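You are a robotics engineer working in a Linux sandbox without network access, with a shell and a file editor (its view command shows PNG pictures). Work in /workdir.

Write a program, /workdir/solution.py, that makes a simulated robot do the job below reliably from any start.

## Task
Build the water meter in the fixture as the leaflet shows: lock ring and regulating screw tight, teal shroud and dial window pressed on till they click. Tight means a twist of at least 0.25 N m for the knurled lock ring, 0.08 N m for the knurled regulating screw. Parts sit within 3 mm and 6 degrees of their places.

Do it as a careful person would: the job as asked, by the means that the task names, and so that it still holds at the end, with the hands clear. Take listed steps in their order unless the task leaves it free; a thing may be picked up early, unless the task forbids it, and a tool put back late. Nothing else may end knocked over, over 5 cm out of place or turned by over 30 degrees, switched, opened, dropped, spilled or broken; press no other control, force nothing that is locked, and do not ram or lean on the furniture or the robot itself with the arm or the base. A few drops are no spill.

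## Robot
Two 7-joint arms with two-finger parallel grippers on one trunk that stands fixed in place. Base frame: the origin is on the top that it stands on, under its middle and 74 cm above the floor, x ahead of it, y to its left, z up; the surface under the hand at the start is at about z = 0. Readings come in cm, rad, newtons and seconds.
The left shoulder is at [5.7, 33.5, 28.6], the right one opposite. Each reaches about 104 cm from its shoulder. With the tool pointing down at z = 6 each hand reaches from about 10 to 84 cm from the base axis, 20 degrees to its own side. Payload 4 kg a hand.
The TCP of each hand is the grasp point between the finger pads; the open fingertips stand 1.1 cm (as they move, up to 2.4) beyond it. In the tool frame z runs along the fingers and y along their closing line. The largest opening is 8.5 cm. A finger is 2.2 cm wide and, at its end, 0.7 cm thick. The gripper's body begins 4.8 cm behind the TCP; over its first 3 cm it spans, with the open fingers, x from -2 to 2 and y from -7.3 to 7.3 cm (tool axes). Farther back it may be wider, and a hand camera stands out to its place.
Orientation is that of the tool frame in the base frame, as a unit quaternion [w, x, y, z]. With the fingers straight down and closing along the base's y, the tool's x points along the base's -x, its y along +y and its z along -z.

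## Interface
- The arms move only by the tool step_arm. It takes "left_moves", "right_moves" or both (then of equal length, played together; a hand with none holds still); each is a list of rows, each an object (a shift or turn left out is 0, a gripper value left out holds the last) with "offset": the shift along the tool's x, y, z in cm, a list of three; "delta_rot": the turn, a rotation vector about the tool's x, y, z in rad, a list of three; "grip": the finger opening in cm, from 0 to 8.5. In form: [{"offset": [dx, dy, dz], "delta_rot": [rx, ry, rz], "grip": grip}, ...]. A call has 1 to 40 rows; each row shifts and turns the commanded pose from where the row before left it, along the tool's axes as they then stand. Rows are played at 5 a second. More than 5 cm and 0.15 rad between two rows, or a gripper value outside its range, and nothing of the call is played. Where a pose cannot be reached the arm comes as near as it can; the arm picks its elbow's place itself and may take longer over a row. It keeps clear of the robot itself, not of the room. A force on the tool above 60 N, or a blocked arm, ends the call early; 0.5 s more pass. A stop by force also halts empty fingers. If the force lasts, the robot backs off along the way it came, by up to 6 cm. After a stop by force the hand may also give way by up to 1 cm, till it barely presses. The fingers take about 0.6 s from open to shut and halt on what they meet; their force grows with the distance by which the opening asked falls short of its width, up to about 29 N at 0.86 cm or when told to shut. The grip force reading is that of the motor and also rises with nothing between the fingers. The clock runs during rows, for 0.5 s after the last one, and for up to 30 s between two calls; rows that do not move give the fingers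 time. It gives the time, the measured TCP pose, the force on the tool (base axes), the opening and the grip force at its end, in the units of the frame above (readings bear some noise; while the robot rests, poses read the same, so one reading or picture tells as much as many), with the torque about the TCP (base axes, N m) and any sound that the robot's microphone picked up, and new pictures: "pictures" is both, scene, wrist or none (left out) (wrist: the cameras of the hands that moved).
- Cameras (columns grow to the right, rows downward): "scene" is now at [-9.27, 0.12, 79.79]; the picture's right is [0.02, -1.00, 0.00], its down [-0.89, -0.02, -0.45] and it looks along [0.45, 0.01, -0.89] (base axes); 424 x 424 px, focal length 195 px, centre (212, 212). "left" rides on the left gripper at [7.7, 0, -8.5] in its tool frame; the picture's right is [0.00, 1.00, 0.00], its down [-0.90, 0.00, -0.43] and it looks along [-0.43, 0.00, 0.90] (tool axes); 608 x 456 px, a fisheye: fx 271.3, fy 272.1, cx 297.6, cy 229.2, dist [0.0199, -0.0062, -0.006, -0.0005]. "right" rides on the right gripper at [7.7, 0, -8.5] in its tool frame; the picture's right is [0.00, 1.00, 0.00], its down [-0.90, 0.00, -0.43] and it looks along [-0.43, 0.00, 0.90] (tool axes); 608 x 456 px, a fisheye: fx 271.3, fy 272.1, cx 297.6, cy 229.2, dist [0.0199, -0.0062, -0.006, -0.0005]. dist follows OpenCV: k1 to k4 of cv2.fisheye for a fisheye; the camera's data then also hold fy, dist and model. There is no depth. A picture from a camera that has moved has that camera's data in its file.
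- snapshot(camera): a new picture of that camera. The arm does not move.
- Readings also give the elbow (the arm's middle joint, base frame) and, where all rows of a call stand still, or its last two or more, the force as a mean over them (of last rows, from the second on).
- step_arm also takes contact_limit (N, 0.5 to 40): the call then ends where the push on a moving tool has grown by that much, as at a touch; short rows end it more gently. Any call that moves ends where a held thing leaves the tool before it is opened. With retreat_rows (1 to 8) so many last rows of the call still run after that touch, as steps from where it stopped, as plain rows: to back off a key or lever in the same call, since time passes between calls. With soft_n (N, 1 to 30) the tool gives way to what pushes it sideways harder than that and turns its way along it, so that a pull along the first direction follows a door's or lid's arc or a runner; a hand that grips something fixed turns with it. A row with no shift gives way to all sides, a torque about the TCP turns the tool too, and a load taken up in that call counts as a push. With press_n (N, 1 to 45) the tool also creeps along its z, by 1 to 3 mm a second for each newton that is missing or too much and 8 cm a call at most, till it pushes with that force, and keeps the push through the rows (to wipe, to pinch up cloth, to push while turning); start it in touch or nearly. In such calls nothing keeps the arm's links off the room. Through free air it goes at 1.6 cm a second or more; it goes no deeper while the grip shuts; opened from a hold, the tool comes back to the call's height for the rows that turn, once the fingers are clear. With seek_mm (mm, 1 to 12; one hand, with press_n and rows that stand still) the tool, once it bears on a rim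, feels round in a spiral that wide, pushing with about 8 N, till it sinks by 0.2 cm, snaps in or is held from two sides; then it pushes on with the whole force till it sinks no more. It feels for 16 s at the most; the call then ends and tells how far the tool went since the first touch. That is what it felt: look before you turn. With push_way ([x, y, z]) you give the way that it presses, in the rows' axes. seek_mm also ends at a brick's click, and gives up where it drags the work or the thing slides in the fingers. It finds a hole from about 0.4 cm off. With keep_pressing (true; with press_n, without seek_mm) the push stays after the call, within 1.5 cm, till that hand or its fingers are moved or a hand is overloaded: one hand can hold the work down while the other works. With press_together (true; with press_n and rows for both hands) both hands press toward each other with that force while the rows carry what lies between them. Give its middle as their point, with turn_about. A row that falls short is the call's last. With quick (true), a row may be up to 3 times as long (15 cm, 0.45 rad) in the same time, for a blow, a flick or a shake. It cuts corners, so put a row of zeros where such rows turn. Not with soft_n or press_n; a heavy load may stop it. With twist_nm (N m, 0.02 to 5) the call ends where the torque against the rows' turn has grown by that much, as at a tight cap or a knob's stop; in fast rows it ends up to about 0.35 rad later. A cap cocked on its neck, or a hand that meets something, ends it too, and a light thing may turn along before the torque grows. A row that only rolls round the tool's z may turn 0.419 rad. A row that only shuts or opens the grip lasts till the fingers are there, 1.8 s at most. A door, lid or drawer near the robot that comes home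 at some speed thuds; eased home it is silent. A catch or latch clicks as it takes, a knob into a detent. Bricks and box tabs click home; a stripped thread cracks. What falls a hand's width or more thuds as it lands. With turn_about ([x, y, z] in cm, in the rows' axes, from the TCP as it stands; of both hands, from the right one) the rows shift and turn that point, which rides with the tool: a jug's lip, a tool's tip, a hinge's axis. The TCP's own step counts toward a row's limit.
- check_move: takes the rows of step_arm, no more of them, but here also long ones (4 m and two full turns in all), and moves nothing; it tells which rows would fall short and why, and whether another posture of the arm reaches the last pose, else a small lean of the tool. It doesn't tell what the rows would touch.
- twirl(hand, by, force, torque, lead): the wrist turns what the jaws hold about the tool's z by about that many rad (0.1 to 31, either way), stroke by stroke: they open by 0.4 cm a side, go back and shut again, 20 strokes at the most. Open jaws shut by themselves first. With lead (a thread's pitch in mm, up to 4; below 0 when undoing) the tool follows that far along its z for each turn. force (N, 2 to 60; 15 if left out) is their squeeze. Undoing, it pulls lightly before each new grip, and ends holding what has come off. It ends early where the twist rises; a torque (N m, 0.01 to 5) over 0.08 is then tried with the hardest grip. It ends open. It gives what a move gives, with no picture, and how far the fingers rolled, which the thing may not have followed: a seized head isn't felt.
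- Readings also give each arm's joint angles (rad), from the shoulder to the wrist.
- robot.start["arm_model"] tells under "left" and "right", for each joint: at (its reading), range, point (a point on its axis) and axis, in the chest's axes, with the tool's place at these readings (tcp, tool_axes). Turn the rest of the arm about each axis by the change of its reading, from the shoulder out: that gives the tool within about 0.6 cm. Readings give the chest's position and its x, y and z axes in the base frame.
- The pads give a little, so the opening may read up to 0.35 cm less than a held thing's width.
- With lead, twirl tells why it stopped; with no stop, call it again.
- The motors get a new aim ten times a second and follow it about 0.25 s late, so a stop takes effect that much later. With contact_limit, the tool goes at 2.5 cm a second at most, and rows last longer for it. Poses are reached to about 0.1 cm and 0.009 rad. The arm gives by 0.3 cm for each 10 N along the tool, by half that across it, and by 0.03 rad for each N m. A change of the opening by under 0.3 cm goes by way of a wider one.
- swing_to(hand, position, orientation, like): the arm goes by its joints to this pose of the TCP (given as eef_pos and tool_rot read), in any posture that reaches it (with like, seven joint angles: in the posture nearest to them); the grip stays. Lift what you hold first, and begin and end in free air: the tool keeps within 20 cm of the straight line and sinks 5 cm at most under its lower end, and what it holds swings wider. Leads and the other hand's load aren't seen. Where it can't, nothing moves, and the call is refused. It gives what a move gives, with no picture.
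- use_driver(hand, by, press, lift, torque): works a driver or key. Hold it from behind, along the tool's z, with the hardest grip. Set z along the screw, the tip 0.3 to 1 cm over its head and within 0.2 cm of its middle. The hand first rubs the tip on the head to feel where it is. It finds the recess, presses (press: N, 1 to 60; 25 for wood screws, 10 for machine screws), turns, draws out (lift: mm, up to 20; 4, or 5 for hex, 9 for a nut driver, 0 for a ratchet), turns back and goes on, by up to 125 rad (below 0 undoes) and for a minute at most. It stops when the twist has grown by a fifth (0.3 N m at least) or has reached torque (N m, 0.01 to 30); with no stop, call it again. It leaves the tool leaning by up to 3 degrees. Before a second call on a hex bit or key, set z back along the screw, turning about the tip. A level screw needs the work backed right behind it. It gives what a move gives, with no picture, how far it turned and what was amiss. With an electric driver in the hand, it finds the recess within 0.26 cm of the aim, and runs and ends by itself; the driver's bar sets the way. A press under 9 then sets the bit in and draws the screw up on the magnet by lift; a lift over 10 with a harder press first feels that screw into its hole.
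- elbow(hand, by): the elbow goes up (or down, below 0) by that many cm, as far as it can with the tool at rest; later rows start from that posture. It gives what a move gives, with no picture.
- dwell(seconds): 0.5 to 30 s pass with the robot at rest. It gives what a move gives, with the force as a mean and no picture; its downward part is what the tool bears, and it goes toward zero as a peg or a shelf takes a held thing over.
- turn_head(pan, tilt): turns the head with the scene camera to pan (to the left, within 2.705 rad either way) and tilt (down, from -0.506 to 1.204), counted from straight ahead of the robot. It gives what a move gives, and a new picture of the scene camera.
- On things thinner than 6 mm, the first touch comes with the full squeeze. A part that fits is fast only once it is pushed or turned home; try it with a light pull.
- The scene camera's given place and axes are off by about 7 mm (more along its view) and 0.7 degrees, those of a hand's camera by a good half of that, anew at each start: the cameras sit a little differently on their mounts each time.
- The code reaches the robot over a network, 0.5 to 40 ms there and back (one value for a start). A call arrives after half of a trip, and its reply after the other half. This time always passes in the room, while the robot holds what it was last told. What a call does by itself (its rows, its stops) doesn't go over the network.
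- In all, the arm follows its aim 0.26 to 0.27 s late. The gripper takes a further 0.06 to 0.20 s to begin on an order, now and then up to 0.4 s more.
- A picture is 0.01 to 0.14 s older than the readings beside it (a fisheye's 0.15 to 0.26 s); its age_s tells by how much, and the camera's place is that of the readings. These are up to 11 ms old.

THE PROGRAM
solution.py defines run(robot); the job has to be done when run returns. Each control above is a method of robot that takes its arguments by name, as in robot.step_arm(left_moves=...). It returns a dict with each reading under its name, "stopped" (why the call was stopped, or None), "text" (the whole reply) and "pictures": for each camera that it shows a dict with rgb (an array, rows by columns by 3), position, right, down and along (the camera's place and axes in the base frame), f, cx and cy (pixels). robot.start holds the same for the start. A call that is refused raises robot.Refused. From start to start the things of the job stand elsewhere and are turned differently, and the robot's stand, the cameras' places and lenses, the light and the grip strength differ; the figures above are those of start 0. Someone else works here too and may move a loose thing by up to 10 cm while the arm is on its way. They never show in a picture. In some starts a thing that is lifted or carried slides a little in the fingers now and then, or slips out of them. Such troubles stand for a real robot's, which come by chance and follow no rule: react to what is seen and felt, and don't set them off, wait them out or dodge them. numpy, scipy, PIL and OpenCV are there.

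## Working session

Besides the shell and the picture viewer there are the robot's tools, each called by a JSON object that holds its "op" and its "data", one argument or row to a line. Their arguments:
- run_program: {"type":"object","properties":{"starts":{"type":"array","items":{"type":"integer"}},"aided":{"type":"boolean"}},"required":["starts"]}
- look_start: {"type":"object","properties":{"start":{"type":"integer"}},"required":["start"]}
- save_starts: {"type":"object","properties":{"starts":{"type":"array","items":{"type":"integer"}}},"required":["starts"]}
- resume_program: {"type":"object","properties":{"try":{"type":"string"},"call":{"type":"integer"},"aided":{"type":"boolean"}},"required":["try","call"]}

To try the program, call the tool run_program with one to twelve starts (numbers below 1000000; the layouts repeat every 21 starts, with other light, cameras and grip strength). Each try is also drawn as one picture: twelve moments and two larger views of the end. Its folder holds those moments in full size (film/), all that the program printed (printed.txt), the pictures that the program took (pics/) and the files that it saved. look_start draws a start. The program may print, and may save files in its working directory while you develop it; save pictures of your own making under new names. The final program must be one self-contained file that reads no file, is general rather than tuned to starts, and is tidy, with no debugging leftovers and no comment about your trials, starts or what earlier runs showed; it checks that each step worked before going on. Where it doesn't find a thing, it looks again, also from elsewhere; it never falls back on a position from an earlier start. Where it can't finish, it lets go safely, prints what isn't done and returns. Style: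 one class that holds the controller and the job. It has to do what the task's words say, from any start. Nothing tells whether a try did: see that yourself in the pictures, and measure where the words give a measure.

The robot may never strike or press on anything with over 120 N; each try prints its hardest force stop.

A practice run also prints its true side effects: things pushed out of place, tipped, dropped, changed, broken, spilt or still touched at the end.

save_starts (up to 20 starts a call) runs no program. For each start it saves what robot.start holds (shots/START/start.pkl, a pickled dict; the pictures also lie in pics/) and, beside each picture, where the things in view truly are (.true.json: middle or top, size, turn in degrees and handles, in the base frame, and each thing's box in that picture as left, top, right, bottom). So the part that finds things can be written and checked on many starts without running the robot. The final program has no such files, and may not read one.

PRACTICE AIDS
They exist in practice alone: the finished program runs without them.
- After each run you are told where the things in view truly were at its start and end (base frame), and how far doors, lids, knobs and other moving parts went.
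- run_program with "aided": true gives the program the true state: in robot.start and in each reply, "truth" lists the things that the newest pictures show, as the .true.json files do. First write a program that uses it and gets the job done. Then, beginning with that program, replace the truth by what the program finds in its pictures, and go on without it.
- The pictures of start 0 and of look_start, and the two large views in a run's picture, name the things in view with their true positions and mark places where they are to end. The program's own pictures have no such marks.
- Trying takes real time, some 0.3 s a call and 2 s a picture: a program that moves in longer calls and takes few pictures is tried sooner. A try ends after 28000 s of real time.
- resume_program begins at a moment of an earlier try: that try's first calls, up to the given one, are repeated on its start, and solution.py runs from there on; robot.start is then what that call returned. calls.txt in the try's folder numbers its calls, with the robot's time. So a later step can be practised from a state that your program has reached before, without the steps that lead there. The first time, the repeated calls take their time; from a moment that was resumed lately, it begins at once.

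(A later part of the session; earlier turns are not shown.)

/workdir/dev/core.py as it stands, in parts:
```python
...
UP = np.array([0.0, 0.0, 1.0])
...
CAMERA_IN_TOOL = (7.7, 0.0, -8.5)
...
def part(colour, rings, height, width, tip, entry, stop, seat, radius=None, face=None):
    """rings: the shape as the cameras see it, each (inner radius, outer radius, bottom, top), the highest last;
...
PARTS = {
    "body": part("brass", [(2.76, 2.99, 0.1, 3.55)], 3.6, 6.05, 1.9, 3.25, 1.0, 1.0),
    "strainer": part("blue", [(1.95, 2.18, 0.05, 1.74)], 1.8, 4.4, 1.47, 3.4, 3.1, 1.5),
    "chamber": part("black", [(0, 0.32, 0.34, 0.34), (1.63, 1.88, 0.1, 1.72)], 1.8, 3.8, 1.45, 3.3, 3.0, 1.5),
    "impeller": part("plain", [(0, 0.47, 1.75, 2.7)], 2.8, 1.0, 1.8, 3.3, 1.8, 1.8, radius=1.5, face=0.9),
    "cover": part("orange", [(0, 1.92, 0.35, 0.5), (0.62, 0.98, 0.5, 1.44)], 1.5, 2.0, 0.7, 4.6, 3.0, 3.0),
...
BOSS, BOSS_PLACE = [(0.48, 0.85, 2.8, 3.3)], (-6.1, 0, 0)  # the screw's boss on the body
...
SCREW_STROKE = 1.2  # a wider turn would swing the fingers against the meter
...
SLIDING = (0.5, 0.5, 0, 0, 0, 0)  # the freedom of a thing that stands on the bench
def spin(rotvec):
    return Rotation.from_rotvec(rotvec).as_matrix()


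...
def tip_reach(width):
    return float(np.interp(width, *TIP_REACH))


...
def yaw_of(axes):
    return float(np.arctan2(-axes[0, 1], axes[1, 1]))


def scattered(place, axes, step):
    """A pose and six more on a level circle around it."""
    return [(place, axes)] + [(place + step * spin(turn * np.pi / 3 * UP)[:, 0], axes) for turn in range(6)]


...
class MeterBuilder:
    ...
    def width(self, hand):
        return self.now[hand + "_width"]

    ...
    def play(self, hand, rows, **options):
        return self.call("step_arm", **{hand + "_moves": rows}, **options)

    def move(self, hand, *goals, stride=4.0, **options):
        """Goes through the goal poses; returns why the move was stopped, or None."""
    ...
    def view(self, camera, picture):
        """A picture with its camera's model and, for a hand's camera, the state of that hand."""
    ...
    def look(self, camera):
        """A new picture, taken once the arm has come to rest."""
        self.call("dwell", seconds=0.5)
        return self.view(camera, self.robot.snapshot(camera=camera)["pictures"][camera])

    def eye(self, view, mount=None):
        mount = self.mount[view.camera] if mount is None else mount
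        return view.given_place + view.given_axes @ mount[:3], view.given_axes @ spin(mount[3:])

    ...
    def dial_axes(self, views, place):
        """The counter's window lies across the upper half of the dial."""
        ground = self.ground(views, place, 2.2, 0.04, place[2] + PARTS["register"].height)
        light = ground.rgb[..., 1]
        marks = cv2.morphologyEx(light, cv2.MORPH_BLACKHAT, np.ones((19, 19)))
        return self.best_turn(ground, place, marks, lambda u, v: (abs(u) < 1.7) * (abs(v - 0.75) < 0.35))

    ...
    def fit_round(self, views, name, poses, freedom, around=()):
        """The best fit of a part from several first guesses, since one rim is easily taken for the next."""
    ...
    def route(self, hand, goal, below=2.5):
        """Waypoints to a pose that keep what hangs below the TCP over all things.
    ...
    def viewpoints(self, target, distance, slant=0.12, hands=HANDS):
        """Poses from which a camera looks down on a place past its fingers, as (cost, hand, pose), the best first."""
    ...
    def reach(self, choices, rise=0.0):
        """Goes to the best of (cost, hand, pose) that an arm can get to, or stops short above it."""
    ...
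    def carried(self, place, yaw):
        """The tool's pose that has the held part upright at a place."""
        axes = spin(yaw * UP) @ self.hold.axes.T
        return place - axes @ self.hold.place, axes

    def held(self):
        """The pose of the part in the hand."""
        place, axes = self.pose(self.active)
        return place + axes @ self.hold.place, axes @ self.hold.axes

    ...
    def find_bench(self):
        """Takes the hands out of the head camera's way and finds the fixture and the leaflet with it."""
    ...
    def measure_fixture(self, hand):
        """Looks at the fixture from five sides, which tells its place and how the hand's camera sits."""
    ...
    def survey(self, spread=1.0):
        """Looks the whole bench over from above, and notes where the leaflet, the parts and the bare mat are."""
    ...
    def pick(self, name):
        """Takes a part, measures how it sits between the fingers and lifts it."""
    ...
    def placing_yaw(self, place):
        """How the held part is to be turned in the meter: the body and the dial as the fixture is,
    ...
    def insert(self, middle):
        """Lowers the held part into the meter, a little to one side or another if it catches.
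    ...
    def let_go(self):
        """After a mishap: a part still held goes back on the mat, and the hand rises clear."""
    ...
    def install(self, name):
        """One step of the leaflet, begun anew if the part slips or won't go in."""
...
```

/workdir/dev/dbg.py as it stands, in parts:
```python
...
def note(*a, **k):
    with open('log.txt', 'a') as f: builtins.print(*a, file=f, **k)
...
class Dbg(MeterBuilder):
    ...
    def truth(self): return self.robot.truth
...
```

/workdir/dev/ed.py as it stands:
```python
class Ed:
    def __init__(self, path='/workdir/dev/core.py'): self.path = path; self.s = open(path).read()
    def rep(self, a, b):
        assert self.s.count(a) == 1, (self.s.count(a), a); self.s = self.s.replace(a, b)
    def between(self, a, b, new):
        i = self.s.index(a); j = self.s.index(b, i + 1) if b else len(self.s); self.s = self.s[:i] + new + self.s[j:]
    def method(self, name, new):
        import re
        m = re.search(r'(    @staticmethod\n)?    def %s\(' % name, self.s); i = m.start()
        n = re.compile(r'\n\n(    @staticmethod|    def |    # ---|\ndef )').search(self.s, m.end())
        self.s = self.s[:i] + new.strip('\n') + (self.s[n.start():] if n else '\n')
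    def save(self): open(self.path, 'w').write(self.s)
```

```bash
cd /workdir; cat > /tmp/e.py <<'EOF'
import sys; sys.path.insert(0,'/workdir/dev')
from ed import Ed
e = Ed()
e.rep('''        (place, axes), share = self.fit_round(views, name, scattered(np.r_[place[:2], height], np.eye(3), 0.3), SLIDING)
''', '''        guesses = [guess for step in (0.3, 0.6) for guess in scattered(np.r_[place[:2], height], np.eye(3), step)]
        (place, axes), share = self.fit_round(views, name, guesses, SLIDING)
''')
e.rep('''                back = np.r_[place[:2], self.aim[hand][0][2]], spin(SCREW_STROKE / 2 * UP) @ axes
''', '''                back = np.r_[place[:2], level], spin(SCREW_STROKE / 2 * UP) @ axes
''')
e.rep('''        self.move(hand, (place + 0.04 * UP, axes))
        for stroke in range(5''', '''        level = PARTS[name].seat + PARTS[name].tip + 0.15 + tip_reach(PARTS[name].width)
        self.move(hand, (place + 0.04 * UP, axes))
        for stroke in range(5''')
e.rep('''            hold.place, hold.slide = hold.place - slide * view.tool[1][2], hold.slide + slide''', '''            hold.place, hold.slide = hold.place - slide * view.tool[1][2], hold.slide + slide
        if hold.name == "register":
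            hold.axes = view.tool[1].T @ self.dial_axes([view], self.held()[0])''')
e.save()
EOF
python /tmp/e.py; cat > dev/x3.py <<'EOF'
def toss(b, name, rng, low=0.25):
    hand = b.active; part = PARTS[name]
    place = (b.meter + b.fixture[1] @ BOSS_PLACE if name == 'screw' else b.meter) + (max(part.entry, 4.6) + 1.5) * UP
    yaw = b.placing_yaw(place) if b.hold.axes[2, 2] < -0.999 else yaw_of(b.held()[1])
    rows = b.rows(b.aim[hand], b.route(hand, b.carried(place, yaw), b.pose(hand)[0][2] - b.held()[0][2] + 0.3), 3)
    k = min(int(len(rows) * rng.uniform(low, 1.05)), len(rows) - 1); rows[k]['grip'] = min(b.width(hand) + 1.5, 8.5)
    b.play(hand, rows[:k + 5][:40]); b.aim[hand] = b.pose(hand)
    return k / len(rows)
def run(robot):
    b = Dbg(robot); rng = np.random.default_rng(int(abs(robot.start['left_eef_pos'][0] * 1000) + robot.start['pictures']['scene']['rgb'].sum()))
    b.find_bench()
    for hand in ('right', 'left'): b.measure_fixture(hand)
    b.meter = b.fixture[0]; b.survey()
    names = list(PARTS)[1:]; rng.shuffle(names); names = ['impeller', 'screw'] + [n for n in names if n not in ('impeller', 'screw')]
    if rng.random() < 0.35: names = ['body'] + names
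    else:
        for n in ('body', 'strainer', 'chamber')[:rng.choice([1, 3])]: b.install(n); b.built.append(n)
    for name in [n for n in names if n not in b.built][:8]:
        b.tag = name
        try:
            start = b.loose[name][0]; b.pick(name); f = toss(b, name, rng, 0.35); stop = b.pose(b.active)[0]; b.hold = None; MeterBuilder.let_go(b)
            b.trail = (start, stop); b.tag = name + '_fallen'
            b.reach(b.viewpoints((start + 2 * stop) / 3 * (1, 1, 0), 32)); b.look(b.active); t = b.truth[name]; c = np.array(t['centre'])
            choices = b.viewpoints(c + rng.normal(0, .5, 3), 20 + 6 * (name == 'body'), 0.4); eyes = []
            for k in range(3):
                pose = b.reach(sorted([(cost + sum(max(12 - np.linalg.norm(p[0] + p[1] @ CAMERA_IN_TOOL - e), 0) for e in eyes), h, p) for cost, h, p in choices if not eyes or h == b.active], key=lambda x: x[0]))
                eyes.append(pose[0] + pose[1] @ CAMERA_IN_TOOL); b.look(b.active)
            t = b.truth[name]; c = np.array(t['centre'])
            note('FELL', name, round(f, 2), ((c - b.fixture[0]) @ b.fixture[1]).round(1), 'tilt', t['tilt'])
            b.loose[name] = c - PARTS[name].height / 2 * UP, spin(np.radians(t['yaw']) * UP)
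            if np.linalg.norm((c - b.meter)[:2]) < 5: b.tower = max(b.tower, t['foot_top_z'][1])
        except Exception as e:
            note(traceback.format_exc()); b.hold = None
            try: MeterBuilder.let_go(b)
            except Trouble: break
EOF
cat dev/core.py dev/dbg.py dev/x3.py > solution.py
```

```text
(no output)
```

{"op": "run_program", "data": {
  "starts": [22,44,46,48,51,55,56,57],
  "aided": true
}}

```text
start 22: the program ran to its end; ended at 620 s after 423 calls; force stops 0; side effects: none; picture: runs/036_start22/film.png
truly, at the start (base frame, cm): brass meter body middle [19.3, 30.9, 1.8], turned -68.0 degrees; blue strainer ring middle [36.6, 19.6, 0.9], turned -113.0 degrees; black measuring chamber middle [30.0, 26.1, 0.9], turned -100.0 degrees; white impeller middle [35.9, 28.3, 1.4], turned -100.0 degrees; orange chamber cover middle [43.5, 24.1, 0.7], turned -66.0 degrees; red seal ring middle [42.5, 34.5, 1.0], turned -111.0 degrees; brass sealing plate middle [25.2, -11.9, 0.7], turned -68.0 degrees; steel shield ring middle [16.4, -20.5, 0.5], turned -81.0 degrees; dial register middle [37.2, -4.1, 1.6], turned -116.0 degrees; knurled lock ring middle [30.4, -32.3, 1.1], turned -57.0 degrees; teal shroud middle [25.1, -21.0, 1.4], turned -81.0 degrees; white dial window middle [43.1, -16.5, 0.7], turned -90.0 degrees; knurled regulating screw middle [42.0, -24.0, 1.8], turned -90.0 degrees; leaflet middle [58.5, -3.3, 13.3], turned -93.0 degrees
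truly, at the end (base frame, cm): brass meter body middle [27.5, 5.0, 2.8], turned -90.0 degrees; blue strainer ring middle [27.5, 5.1, 2.4], turned -135.0 degrees; black measuring chamber middle [27.5, 5.2, 2.4], turned -142.0 degrees; white impeller middle [47.4, 4.5, 1.4], turned 155.0 degrees; orange chamber cover middle [38.8, 18.8, 0.7], turned -81.0 degrees; red seal ring middle [42.5, 34.5, 1.0], turned -111.0 degrees; brass sealing plate middle [25.2, -11.9, 0.7], turned -68.0 degrees; steel shield ring middle [16.4, -20.5, 0.5], turned -81.0 degrees; dial register middle [27.2, 4.3, 9.2], turned -93.0 degrees; knurled lock ring middle [27.5, 5.0, 5.5], turned -36.0 degrees; teal shroud middle [26.0, -11.0, 1.6], turned -69.0 degrees; white dial window middle [27.5, 5.1, 7.1], turned -51.0 degrees; leaflet middle [58.5, -3.3, 13.3], turned -93.0 degrees

start 44: the program ran to its end; ended at 734 s after 503 calls; force stops 0; side effects: none; picture: runs/036_start44/film.png
truly, at the start (base frame, cm): brass meter body middle [19.3, 25.0, 1.8], turned -103.0 degrees; blue strainer ring middle [28.3, 14.7, 0.9], turned -87.0 degrees; black measuring chamber middle [29.7, 22.1, 0.9], turned -94.0 degrees; white impeller middle [28.8, 30.9, 1.4], turned -69.0 degrees; orange chamber cover middle [35.1, 10.7, 0.7], turned -76.0 degrees; red seal ring middle [38.8, 28.9, 0.8], turned -90.0 degrees; brass sealing plate middle [12.7, -11.6, 0.7], turned -115.0 degrees; steel shield ring middle [19.6, -21.7, 0.5], turned -82.0 degrees; dial register middle [34.1, -6.6, 1.6], turned -126.0 degrees; knurled lock ring middle [8.1, -20.9, 1.1], turned -97.0 degrees; teal shroud middle [25.2, -29.1, 1.4], turned -94.0 degrees; white dial window middle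 [28.4, -16.1, 0.7], turned -63.0 degrees; knurled regulating screw middle [37.0, -29.0, 1.8], turned -90.0 degrees; leaflet middle [52.0, 2.9, 13.3], turned -90.0 degrees
truly, at the end (base frame, cm): brass meter body middle [22.6, 0.0, 2.8], turned -90.0 degrees; white impeller middle [40.3, 6.9, 1.0], turned -154.0 degrees; orange chamber cover middle [22.4, -0.3, 5.9], turned -112.0 degrees; red seal ring middle [28.8, 11.7, 0.2], turned -151.0 degrees; brass sealing plate middle [22.6, 0.0, 4.6], turned -107.0 degrees; steel shield ring middle [19.5, -15.6, 0.5], turned -81.0 degrees; dial register middle [7.6, 2.2, 1.6], turned -131.0 degrees; knurled lock ring middle [8.1, -20.9, 1.1], turned -97.0 degrees; teal shroud middle [21.7, -22.0, 1.4], turned -98.0 degrees; white dial window middle [28.4, -16.2, 0.7], turned -64.0 degrees; knurled regulating screw middle [34.5, 1.3, 0.9], turned 17.0 degrees; leaflet middle [52.0, 2.9, 13.3], turned -90.0 degrees
Trying again: the body does not go in.
there is no room to put the body down

start 46: the program ran to its end; ended at 533 s after 346 calls; force stops 0; side effects: none; picture: runs/036_start46/film.png
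truly, at the start (base frame, cm): brass meter body middle [22.4, 29.1, 1.8], turned -53.0 degrees; blue strainer ring middle [35.4, 15.7, 0.9], turned -75.0 degrees; black measuring chamber middle [35.4, 28.6, 0.9], turned -112.0 degrees; white impeller middle [42.2, 24.5, 1.4], turned -103.0 degrees; orange chamber cover middle [42.1, 11.7, 0.7], turned -81.0 degrees; red seal ring middle [41.9, 38.5, 0.6], turned -96.0 degrees; brass sealing plate middle [23.4, -10.6, 0.7], turned -114.0 degrees; steel shield ring middle [16.0, -13.9, 0.5], turned -96.0 degrees; dial register middle [31.9, -12.0, 1.6], turned -83.0 degrees; knurled lock ring middle [29.8, -29.1, 1.1], turned -116.0 degrees; teal shroud middle [32.6, -20.1, 1.4], turned -83.0 degrees; white dial window middle [39.8, -10.7, 0.7], turned -83.0 degrees; knurled regulating screw middle [42.0, -24.0, 1.8], turned -90.0 degrees; leaflet middle [59.1, 5.4, 13.3], turned -99.0 degrees
truly, at the end (base frame, cm): brass meter body middle [32.5, 5.4, 3.3], turned -148.0 degrees; blue strainer ring middle [35.2, 12.2, 0.9], turned -92.0 degrees; black measuring chamber middle [33.0, 21.5, 0.9], turned -125.0 degrees; white impeller middle [42.3, 21.3, 1.0], turned -36.0 degrees; orange chamber cover middle [42.1, 11.7, 0.7], turned -81.0 degrees; red seal ring middle [41.9, 38.5, 0.6], turned -96.0 degrees; brass sealing plate middle [21.4, 6.5, 0.7], turned -92.0 degrees; steel shield ring middle [18.8, -5.4, 0.5], turned -117.0 degrees; dial register middle [29.4, -2.4, 2.6], turned -89.0 degrees; knurled lock ring middle [29.8, -29.1, 1.1], turned -116.0 degrees; teal shroud middle [24.4, 8.4, 2.6], turned 90.0 degrees; white dial window middle [39.8, -10.7, 0.7], turned -83.0 degrees; knurled regulating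 screw middle [37.6, 0.5, 0.9], turned -114.0 degrees; leaflet middle [59.1, 5.4, 13.3], turned -99.0 degrees

start 48: the program ran to its end; ended at 730 s after 470 calls; force stops 0; side effects: none; picture: runs/036_start48/film.png
truly, at the start (base frame, cm): brass meter body middle [9.7, 17.7, 1.8], turned -66.0 degrees; blue strainer ring middle [28.3, 19.3, 0.9], turned -81.0 degrees; black measuring chamber middle [24.1, 27.1, 0.9], turned -58.0 degrees; white impeller middle [27.9, 38.4, 1.4], turned -96.0 degrees; orange chamber cover middle [36.3, 19.4, 0.7], turned -81.0 degrees; red seal ring middle [36.4, 37.6, 0.6], turned -111.0 degrees; brass sealing plate middle [20.5, -12.8, 0.7], turned -88.0 degrees; steel shield ring middle [13.0, -11.9, 0.5], turned -105.0 degrees; dial register middle [32.4, -0.5, 1.6], turned -82.0 degrees; knurled lock ring middle [21.6, -29.7, 1.1], turned -88.0 degrees; teal shroud middle [32.5, -9.6, 1.4], turned -82.0 degrees; white dial window middle [44.5, -13.3, 0.7], turned -79.0 degrees; knurled regulating screw middle [37.0, -24.0, 1.8], turned -90.0 degrees; leaflet middle [54.2, 15.2, 13.3], turned -82.0 degrees
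truly, at the end (base frame, cm): brass meter body middle [22.6, 5.0, 2.8], turned -90.0 degrees; blue strainer ring middle [22.7, 5.0, 2.4], turned -112.0 degrees; black measuring chamber middle [22.7, 4.9, 2.4], turned -74.0 degrees; white impeller middle [24.6, 21.4, 1.4], turned -88.0 degrees; orange chamber cover middle [36.3, 19.4, 0.7], turned -81.0 degrees; red seal ring middle [19.9, 8.2, 3.2], turned -17.0 degrees; brass sealing plate middle [20.2, -6.4, 1.2], turned -72.0 degrees; steel shield ring middle [15.5, -8.7, 2.0], turned 87.0 degrees; dial register middle [23.0, 5.0, 5.1], turned -113.0 degrees; knurled lock ring middle [24.4, -10.6, 1.1], turned -82.0 degrees; teal shroud middle [32.5, -9.6, 1.4], turned -82.0 degrees; white dial window middle [14.5, 5.2, 0.7], turned 111.0 degrees; leaflet middle [54.2, 15.2, 13.3], turned -82.0 degrees

start 51: the program ran to its end; ended at 733 s after 477 calls; force stops 0; side effects: none; picture: runs/036_start51/film.png
truly, at the start (base frame, cm): brass meter body middle [12.0, 14.0, 1.8], turned -121.0 degrees; blue strainer ring middle [34.5, 15.6, 0.9], turned -78.0 degrees; black measuring chamber middle [29.6, 23.1, 0.9], turned -104.0 degrees; white impeller middle [26.9, 33.2, 1.4], turned -122.0 degrees; orange chamber cover middle [30.1, 8.9, 0.7], turned -76.0 degrees; red seal ring middle [36.1, 30.8, 1.0], turned -76.0 degrees; brass sealing plate middle [11.6, -14.5, 0.7], turned -84.0 degrees; steel shield ring middle [20.5, -22.5, 0.5], turned -87.0 degrees; dial register middle [34.3, -5.3, 1.6], turned -112.0 degrees; knurled lock ring middle [21.8, -37.5, 1.1], turned -112.0 degrees; teal shroud middle [30.8, -25.4, 1.4], turned -101.0 degrees; white dial window middle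 [35.9, -16.6, 0.7], turned -107.0 degrees; knurled regulating screw middle [37.0, -29.0, 1.8], turned -90.0 degrees; leaflet middle [53.9, 0.0, 13.3], turned -82.0 degrees
truly, at the end (base frame, cm): brass meter body middle [22.5, 0.0, 2.8], turned -90.0 degrees; black measuring chamber middle [22.4, 0.0, 2.4], turned -131.0 degrees; white impeller middle [29.0, 12.9, 1.4], turned -137.0 degrees; orange chamber cover middle [22.6, 0.2, 3.9], turned -84.0 degrees; red seal ring middle [26.5, 8.4, 0.9], turned -84.0 degrees; brass sealing plate middle [16.5, -4.8, 1.3], turned -77.0 degrees; steel shield ring middle [22.1, 0.0, 4.1], turned -59.0 degrees; dial register middle [34.3, -5.3, 1.6], turned -112.0 degrees; knurled lock ring middle [22.6, -16.3, 1.1], turned -121.0 degrees; teal shroud middle [29.9, -10.0, 1.9], turned -73.0 degrees; white dial window middle [35.9, -16.6, 0.7], turned -107.0 degrees; knurled regulating screw middle [22.4, 6.1, 5.0], turned -37.0 degrees; leaflet middle [53.9, 0.0, 13.3], turned -82.0 degrees

start 55: the program ran to its end; ended at 465 s after 335 calls; force stops 0; side effects: none; picture: runs/036_start55/film.png
truly, at the start (base frame, cm): brass meter body middle [27.1, -21.0, 1.8], turned -38.0 degrees; blue strainer ring middle [35.7, -8.8, 0.9], turned -21.0 degrees; black measuring chamber middle [25.0, 0.9, 0.9], turned -2.0 degrees; white impeller middle [23.4, -8.7, 1.4], turned 21.0 degrees; orange chamber cover middle [41.6, 3.6, 0.7], turned -16.0 degrees; red seal ring middle [17.3, 4.4, 0.6], turned 6.0 degrees; brass sealing plate middle [58.1, -17.4, 0.7], turned 4.0 degrees; steel shield ring middle [75.8, -9.1, 0.5], turned 1.0 degrees; dial register middle [66.4, -1.9, 1.6], turned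 9.0 degrees; knurled lock ring middle [76.4, -21.2, 1.1], turned -15.0 degrees; teal shroud middle [66.3, -10.6, 1.4], turned 10.0 degrees; white dial window middle [58.6, 4.5, 0.7], turned -10.0 degrees; knurled regulating screw middle [79.0, 7.0, 1.8], turned 0.0 degrees; leaflet middle [53.5, 21.6, 13.3], turned 0.0 degrees
truly, at the end (base frame, cm): brass meter body middle [35.2, -16.3, 1.8], turned -25.0 degrees; blue strainer ring middle [47.6, 2.2, 0.9], turned 101.0 degrees; black measuring chamber middle [25.0, 0.9, 0.9], turned -2.0 degrees; white impeller middle [42.5, -7.9, 2.0], turned 161.0 degrees; orange chamber cover middle [41.6, 3.6, 0.7], turned -16.0 degrees; brass sealing plate middle [58.1, -17.4, 0.7], turned 4.0 degrees; steel shield ring middle [55.2, -10.6, 2.7], turned 31.0 degrees; dial register middle [52.2, 3.1, 1.6], turned -33.0 degrees; knurled lock ring middle [46.8, -10.1, 2.1], turned 160.0 degrees; teal shroud middle [66.3, -10.6, 1.4], turned 10.0 degrees; white dial window middle [49.9, -7.6, 2.9], turned -14.0 degrees; knurled regulating screw middle [51.7, 11.1, 0.8], turned -85.0 degrees; leaflet middle [53.5, 21.6, 13.3], turned 0.0 degrees

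start 56: the program ran to its end; ended at 641 s after 463 calls; force stops 0; side effects: none; picture: runs/036_start56/film.png
truly, at the start (base frame, cm): brass meter body middle [38.9, -20.4, 1.8], turned -39.0 degrees; blue strainer ring middle [35.7, -4.1, 0.9], turned 11.0 degrees; black measuring chamber middle [23.2, -9.6, 0.9], turned -24.0 degrees; white impeller middle [18.0, -0.2, 1.4], turned -11.0 degrees; orange chamber cover middle [35.4, 8.1, 0.7], turned 7.0 degrees; red seal ring middle [19.6, 7.5, 1.0], turned -28.0 degrees; brass sealing plate middle [62.2, -18.5, 0.7], turned 22.0 degrees; dial register middle [66.6, -9.9, 1.6], turned -29.0 degrees; knurled lock ring middle [84.5, -14.2, 1.1], turned 17.0 degrees; teal shroud middle [72.0, -1.3, 1.4], turned -8.0 degrees; white dial window middle [65.2, 6.7, 0.7], turned 1.0 degrees; knurled regulating screw middle [79.0, 7.0, 1.8], turned 0.0 degrees; leaflet middle [56.8, 21.9, 13.3], turned 1.0 degrees
truly, at the end (base frame, cm): brass meter body middle [50.0, -7.6, 2.8], turned 0.0 degrees; black measuring chamber middle [50.0, -7.5, 2.4], turned -55.0 degrees; white impeller middle [29.8, -2.8, 1.4], turned -14.0 degrees; orange chamber cover middle [41.9, 1.1, 0.7], turned -1.0 degrees; red seal ring middle [42.4, -3.5, 1.0], turned 54.0 degrees; brass sealing plate middle [55.7, -14.7, 0.7], turned 32.0 degrees; steel shield ring middle [75.0, -11.8, 0.5], turned -13.0 degrees; dial register middle [26.7, 10.7, 2.5], turned 177.0 degrees; knurled lock ring middle [70.2, -15.2, 1.1], turned 90.0 degrees; teal shroud middle [72.0, -1.3, 1.4], turned -8.0 degrees; white dial window middle [60.2, 1.6, 0.7], turned 17.0 degrees; knurled regulating screw middle [51.2,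 1.1, 0.9], turned -34.0 degrees; leaflet middle [56.8, 21.9, 13.3], turned 1.0 degrees

start 57: the program ran to its end; ended at 706 s after 460 calls; force stops 0; side effects: none; picture: runs/036_start57/film.png
truly, at the start (base frame, cm): brass meter body middle [22.8, 28.5, 1.8], turned -66.0 degrees; blue strainer ring middle [43.3, 17.5, 0.9], turned -120.0 degrees; black measuring chamber middle [35.4, 27.5, 0.9], turned -76.0 degrees; white impeller middle [32.3, 33.5, 1.4], turned -92.0 degrees; orange chamber cover middle [42.5, 10.4, 0.7], turned -112.0 degrees; red seal ring middle [41.6, 38.3, 0.6], turned -97.0 degrees; brass sealing plate middle [16.2, -11.4, 0.7], turned -78.0 degrees; steel shield ring middle [23.9, -14.5, 0.5], turned -108.0 degrees; dial register middle [41.3, -6.4, 1.6], turned -73.0 degrees; knurled lock ring middle [20.1, -28.5, 1.1], turned -103.0 degrees; teal shroud middle [32.9, -19.5, 1.4], turned -89.0 degrees; white dial window middle [43.0, -14.2, 0.7], turned -89.0 degrees; knurled regulating screw middle [42.0, -24.0, 1.8], turned -90.0 degrees; leaflet middle [59.0, 6.1, 13.3], turned -89.0 degrees
truly, at the end (base frame, cm): brass meter body middle [27.5, 5.1, 2.8], turned -90.0 degrees; white impeller middle [31.7, 18.2, 1.4], turned -108.0 degrees; orange chamber cover middle [33.2, 6.8, 1.3], turned -125.0 degrees; red seal ring middle [34.2, 21.3, 0.2], turned -105.0 degrees; brass sealing plate middle [27.5, 5.1, 4.1], turned -62.0 degrees; steel shield ring middle [27.5, 5.1, 4.2], turned -102.0 degrees; dial register middle [41.4, -8.4, 1.6], turned 158.0 degrees; knurled lock ring middle [20.1, -28.5, 1.1], turned -103.0 degrees; teal shroud middle [28.0, -4.5, 3.0], turned -71.0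 degrees; white dial window middle [43.0, -14.2, 0.7], turned -89.0 degrees; knurled regulating screw middle [34.5, -0.4, 0.9], turned 23.0 degrees; leaflet middle [59.0, 6.1, 13.3], turned -89.0 degrees
```

```bash
cd /workdir; ls; ls dev; wc -l dev/core.py; ls runs | tail -30
```

```text
dev
layouts.txt
pics
runs
shots
solution.py
start0
ba.py
ba2.py
ba3.py
ba4.py
bag.py
base.py
bias.py
cal0.pkl
core.py
core_v1.py
core_v2.py
d1.py
dbg.py
e1.py
ed.py
full.py
mosaic.py
off.py
ov.py
r1.py
r2.py
r3.py
r4.py
r5.py
r6.py
r7.py
radii.py
rect.py
rz.py
sc.py
sc2.py
show.sh
st1.py
st2.py
st3.py
t1.py
t2.py
t3.py
t4.py
t5.py
t6.py
t7.py
t8.py
t9.py
v1.py
x1.py
x2.py
x3.py
1335 dev/core.py
029_start21
030_start43
030_start55
031_start44
031_start47
031_start51
031_start60
032_start44
033_start44
034_start44
035_start22
035_start45
035_start46
035_start48
035_start49
035_start50
035_start52
035_start53
035_start54
035_start56
035_start57
035_start58
036_start22
036_start44
036_start46
036_start48
036_start51
036_start55
036_start56
036_start57
```

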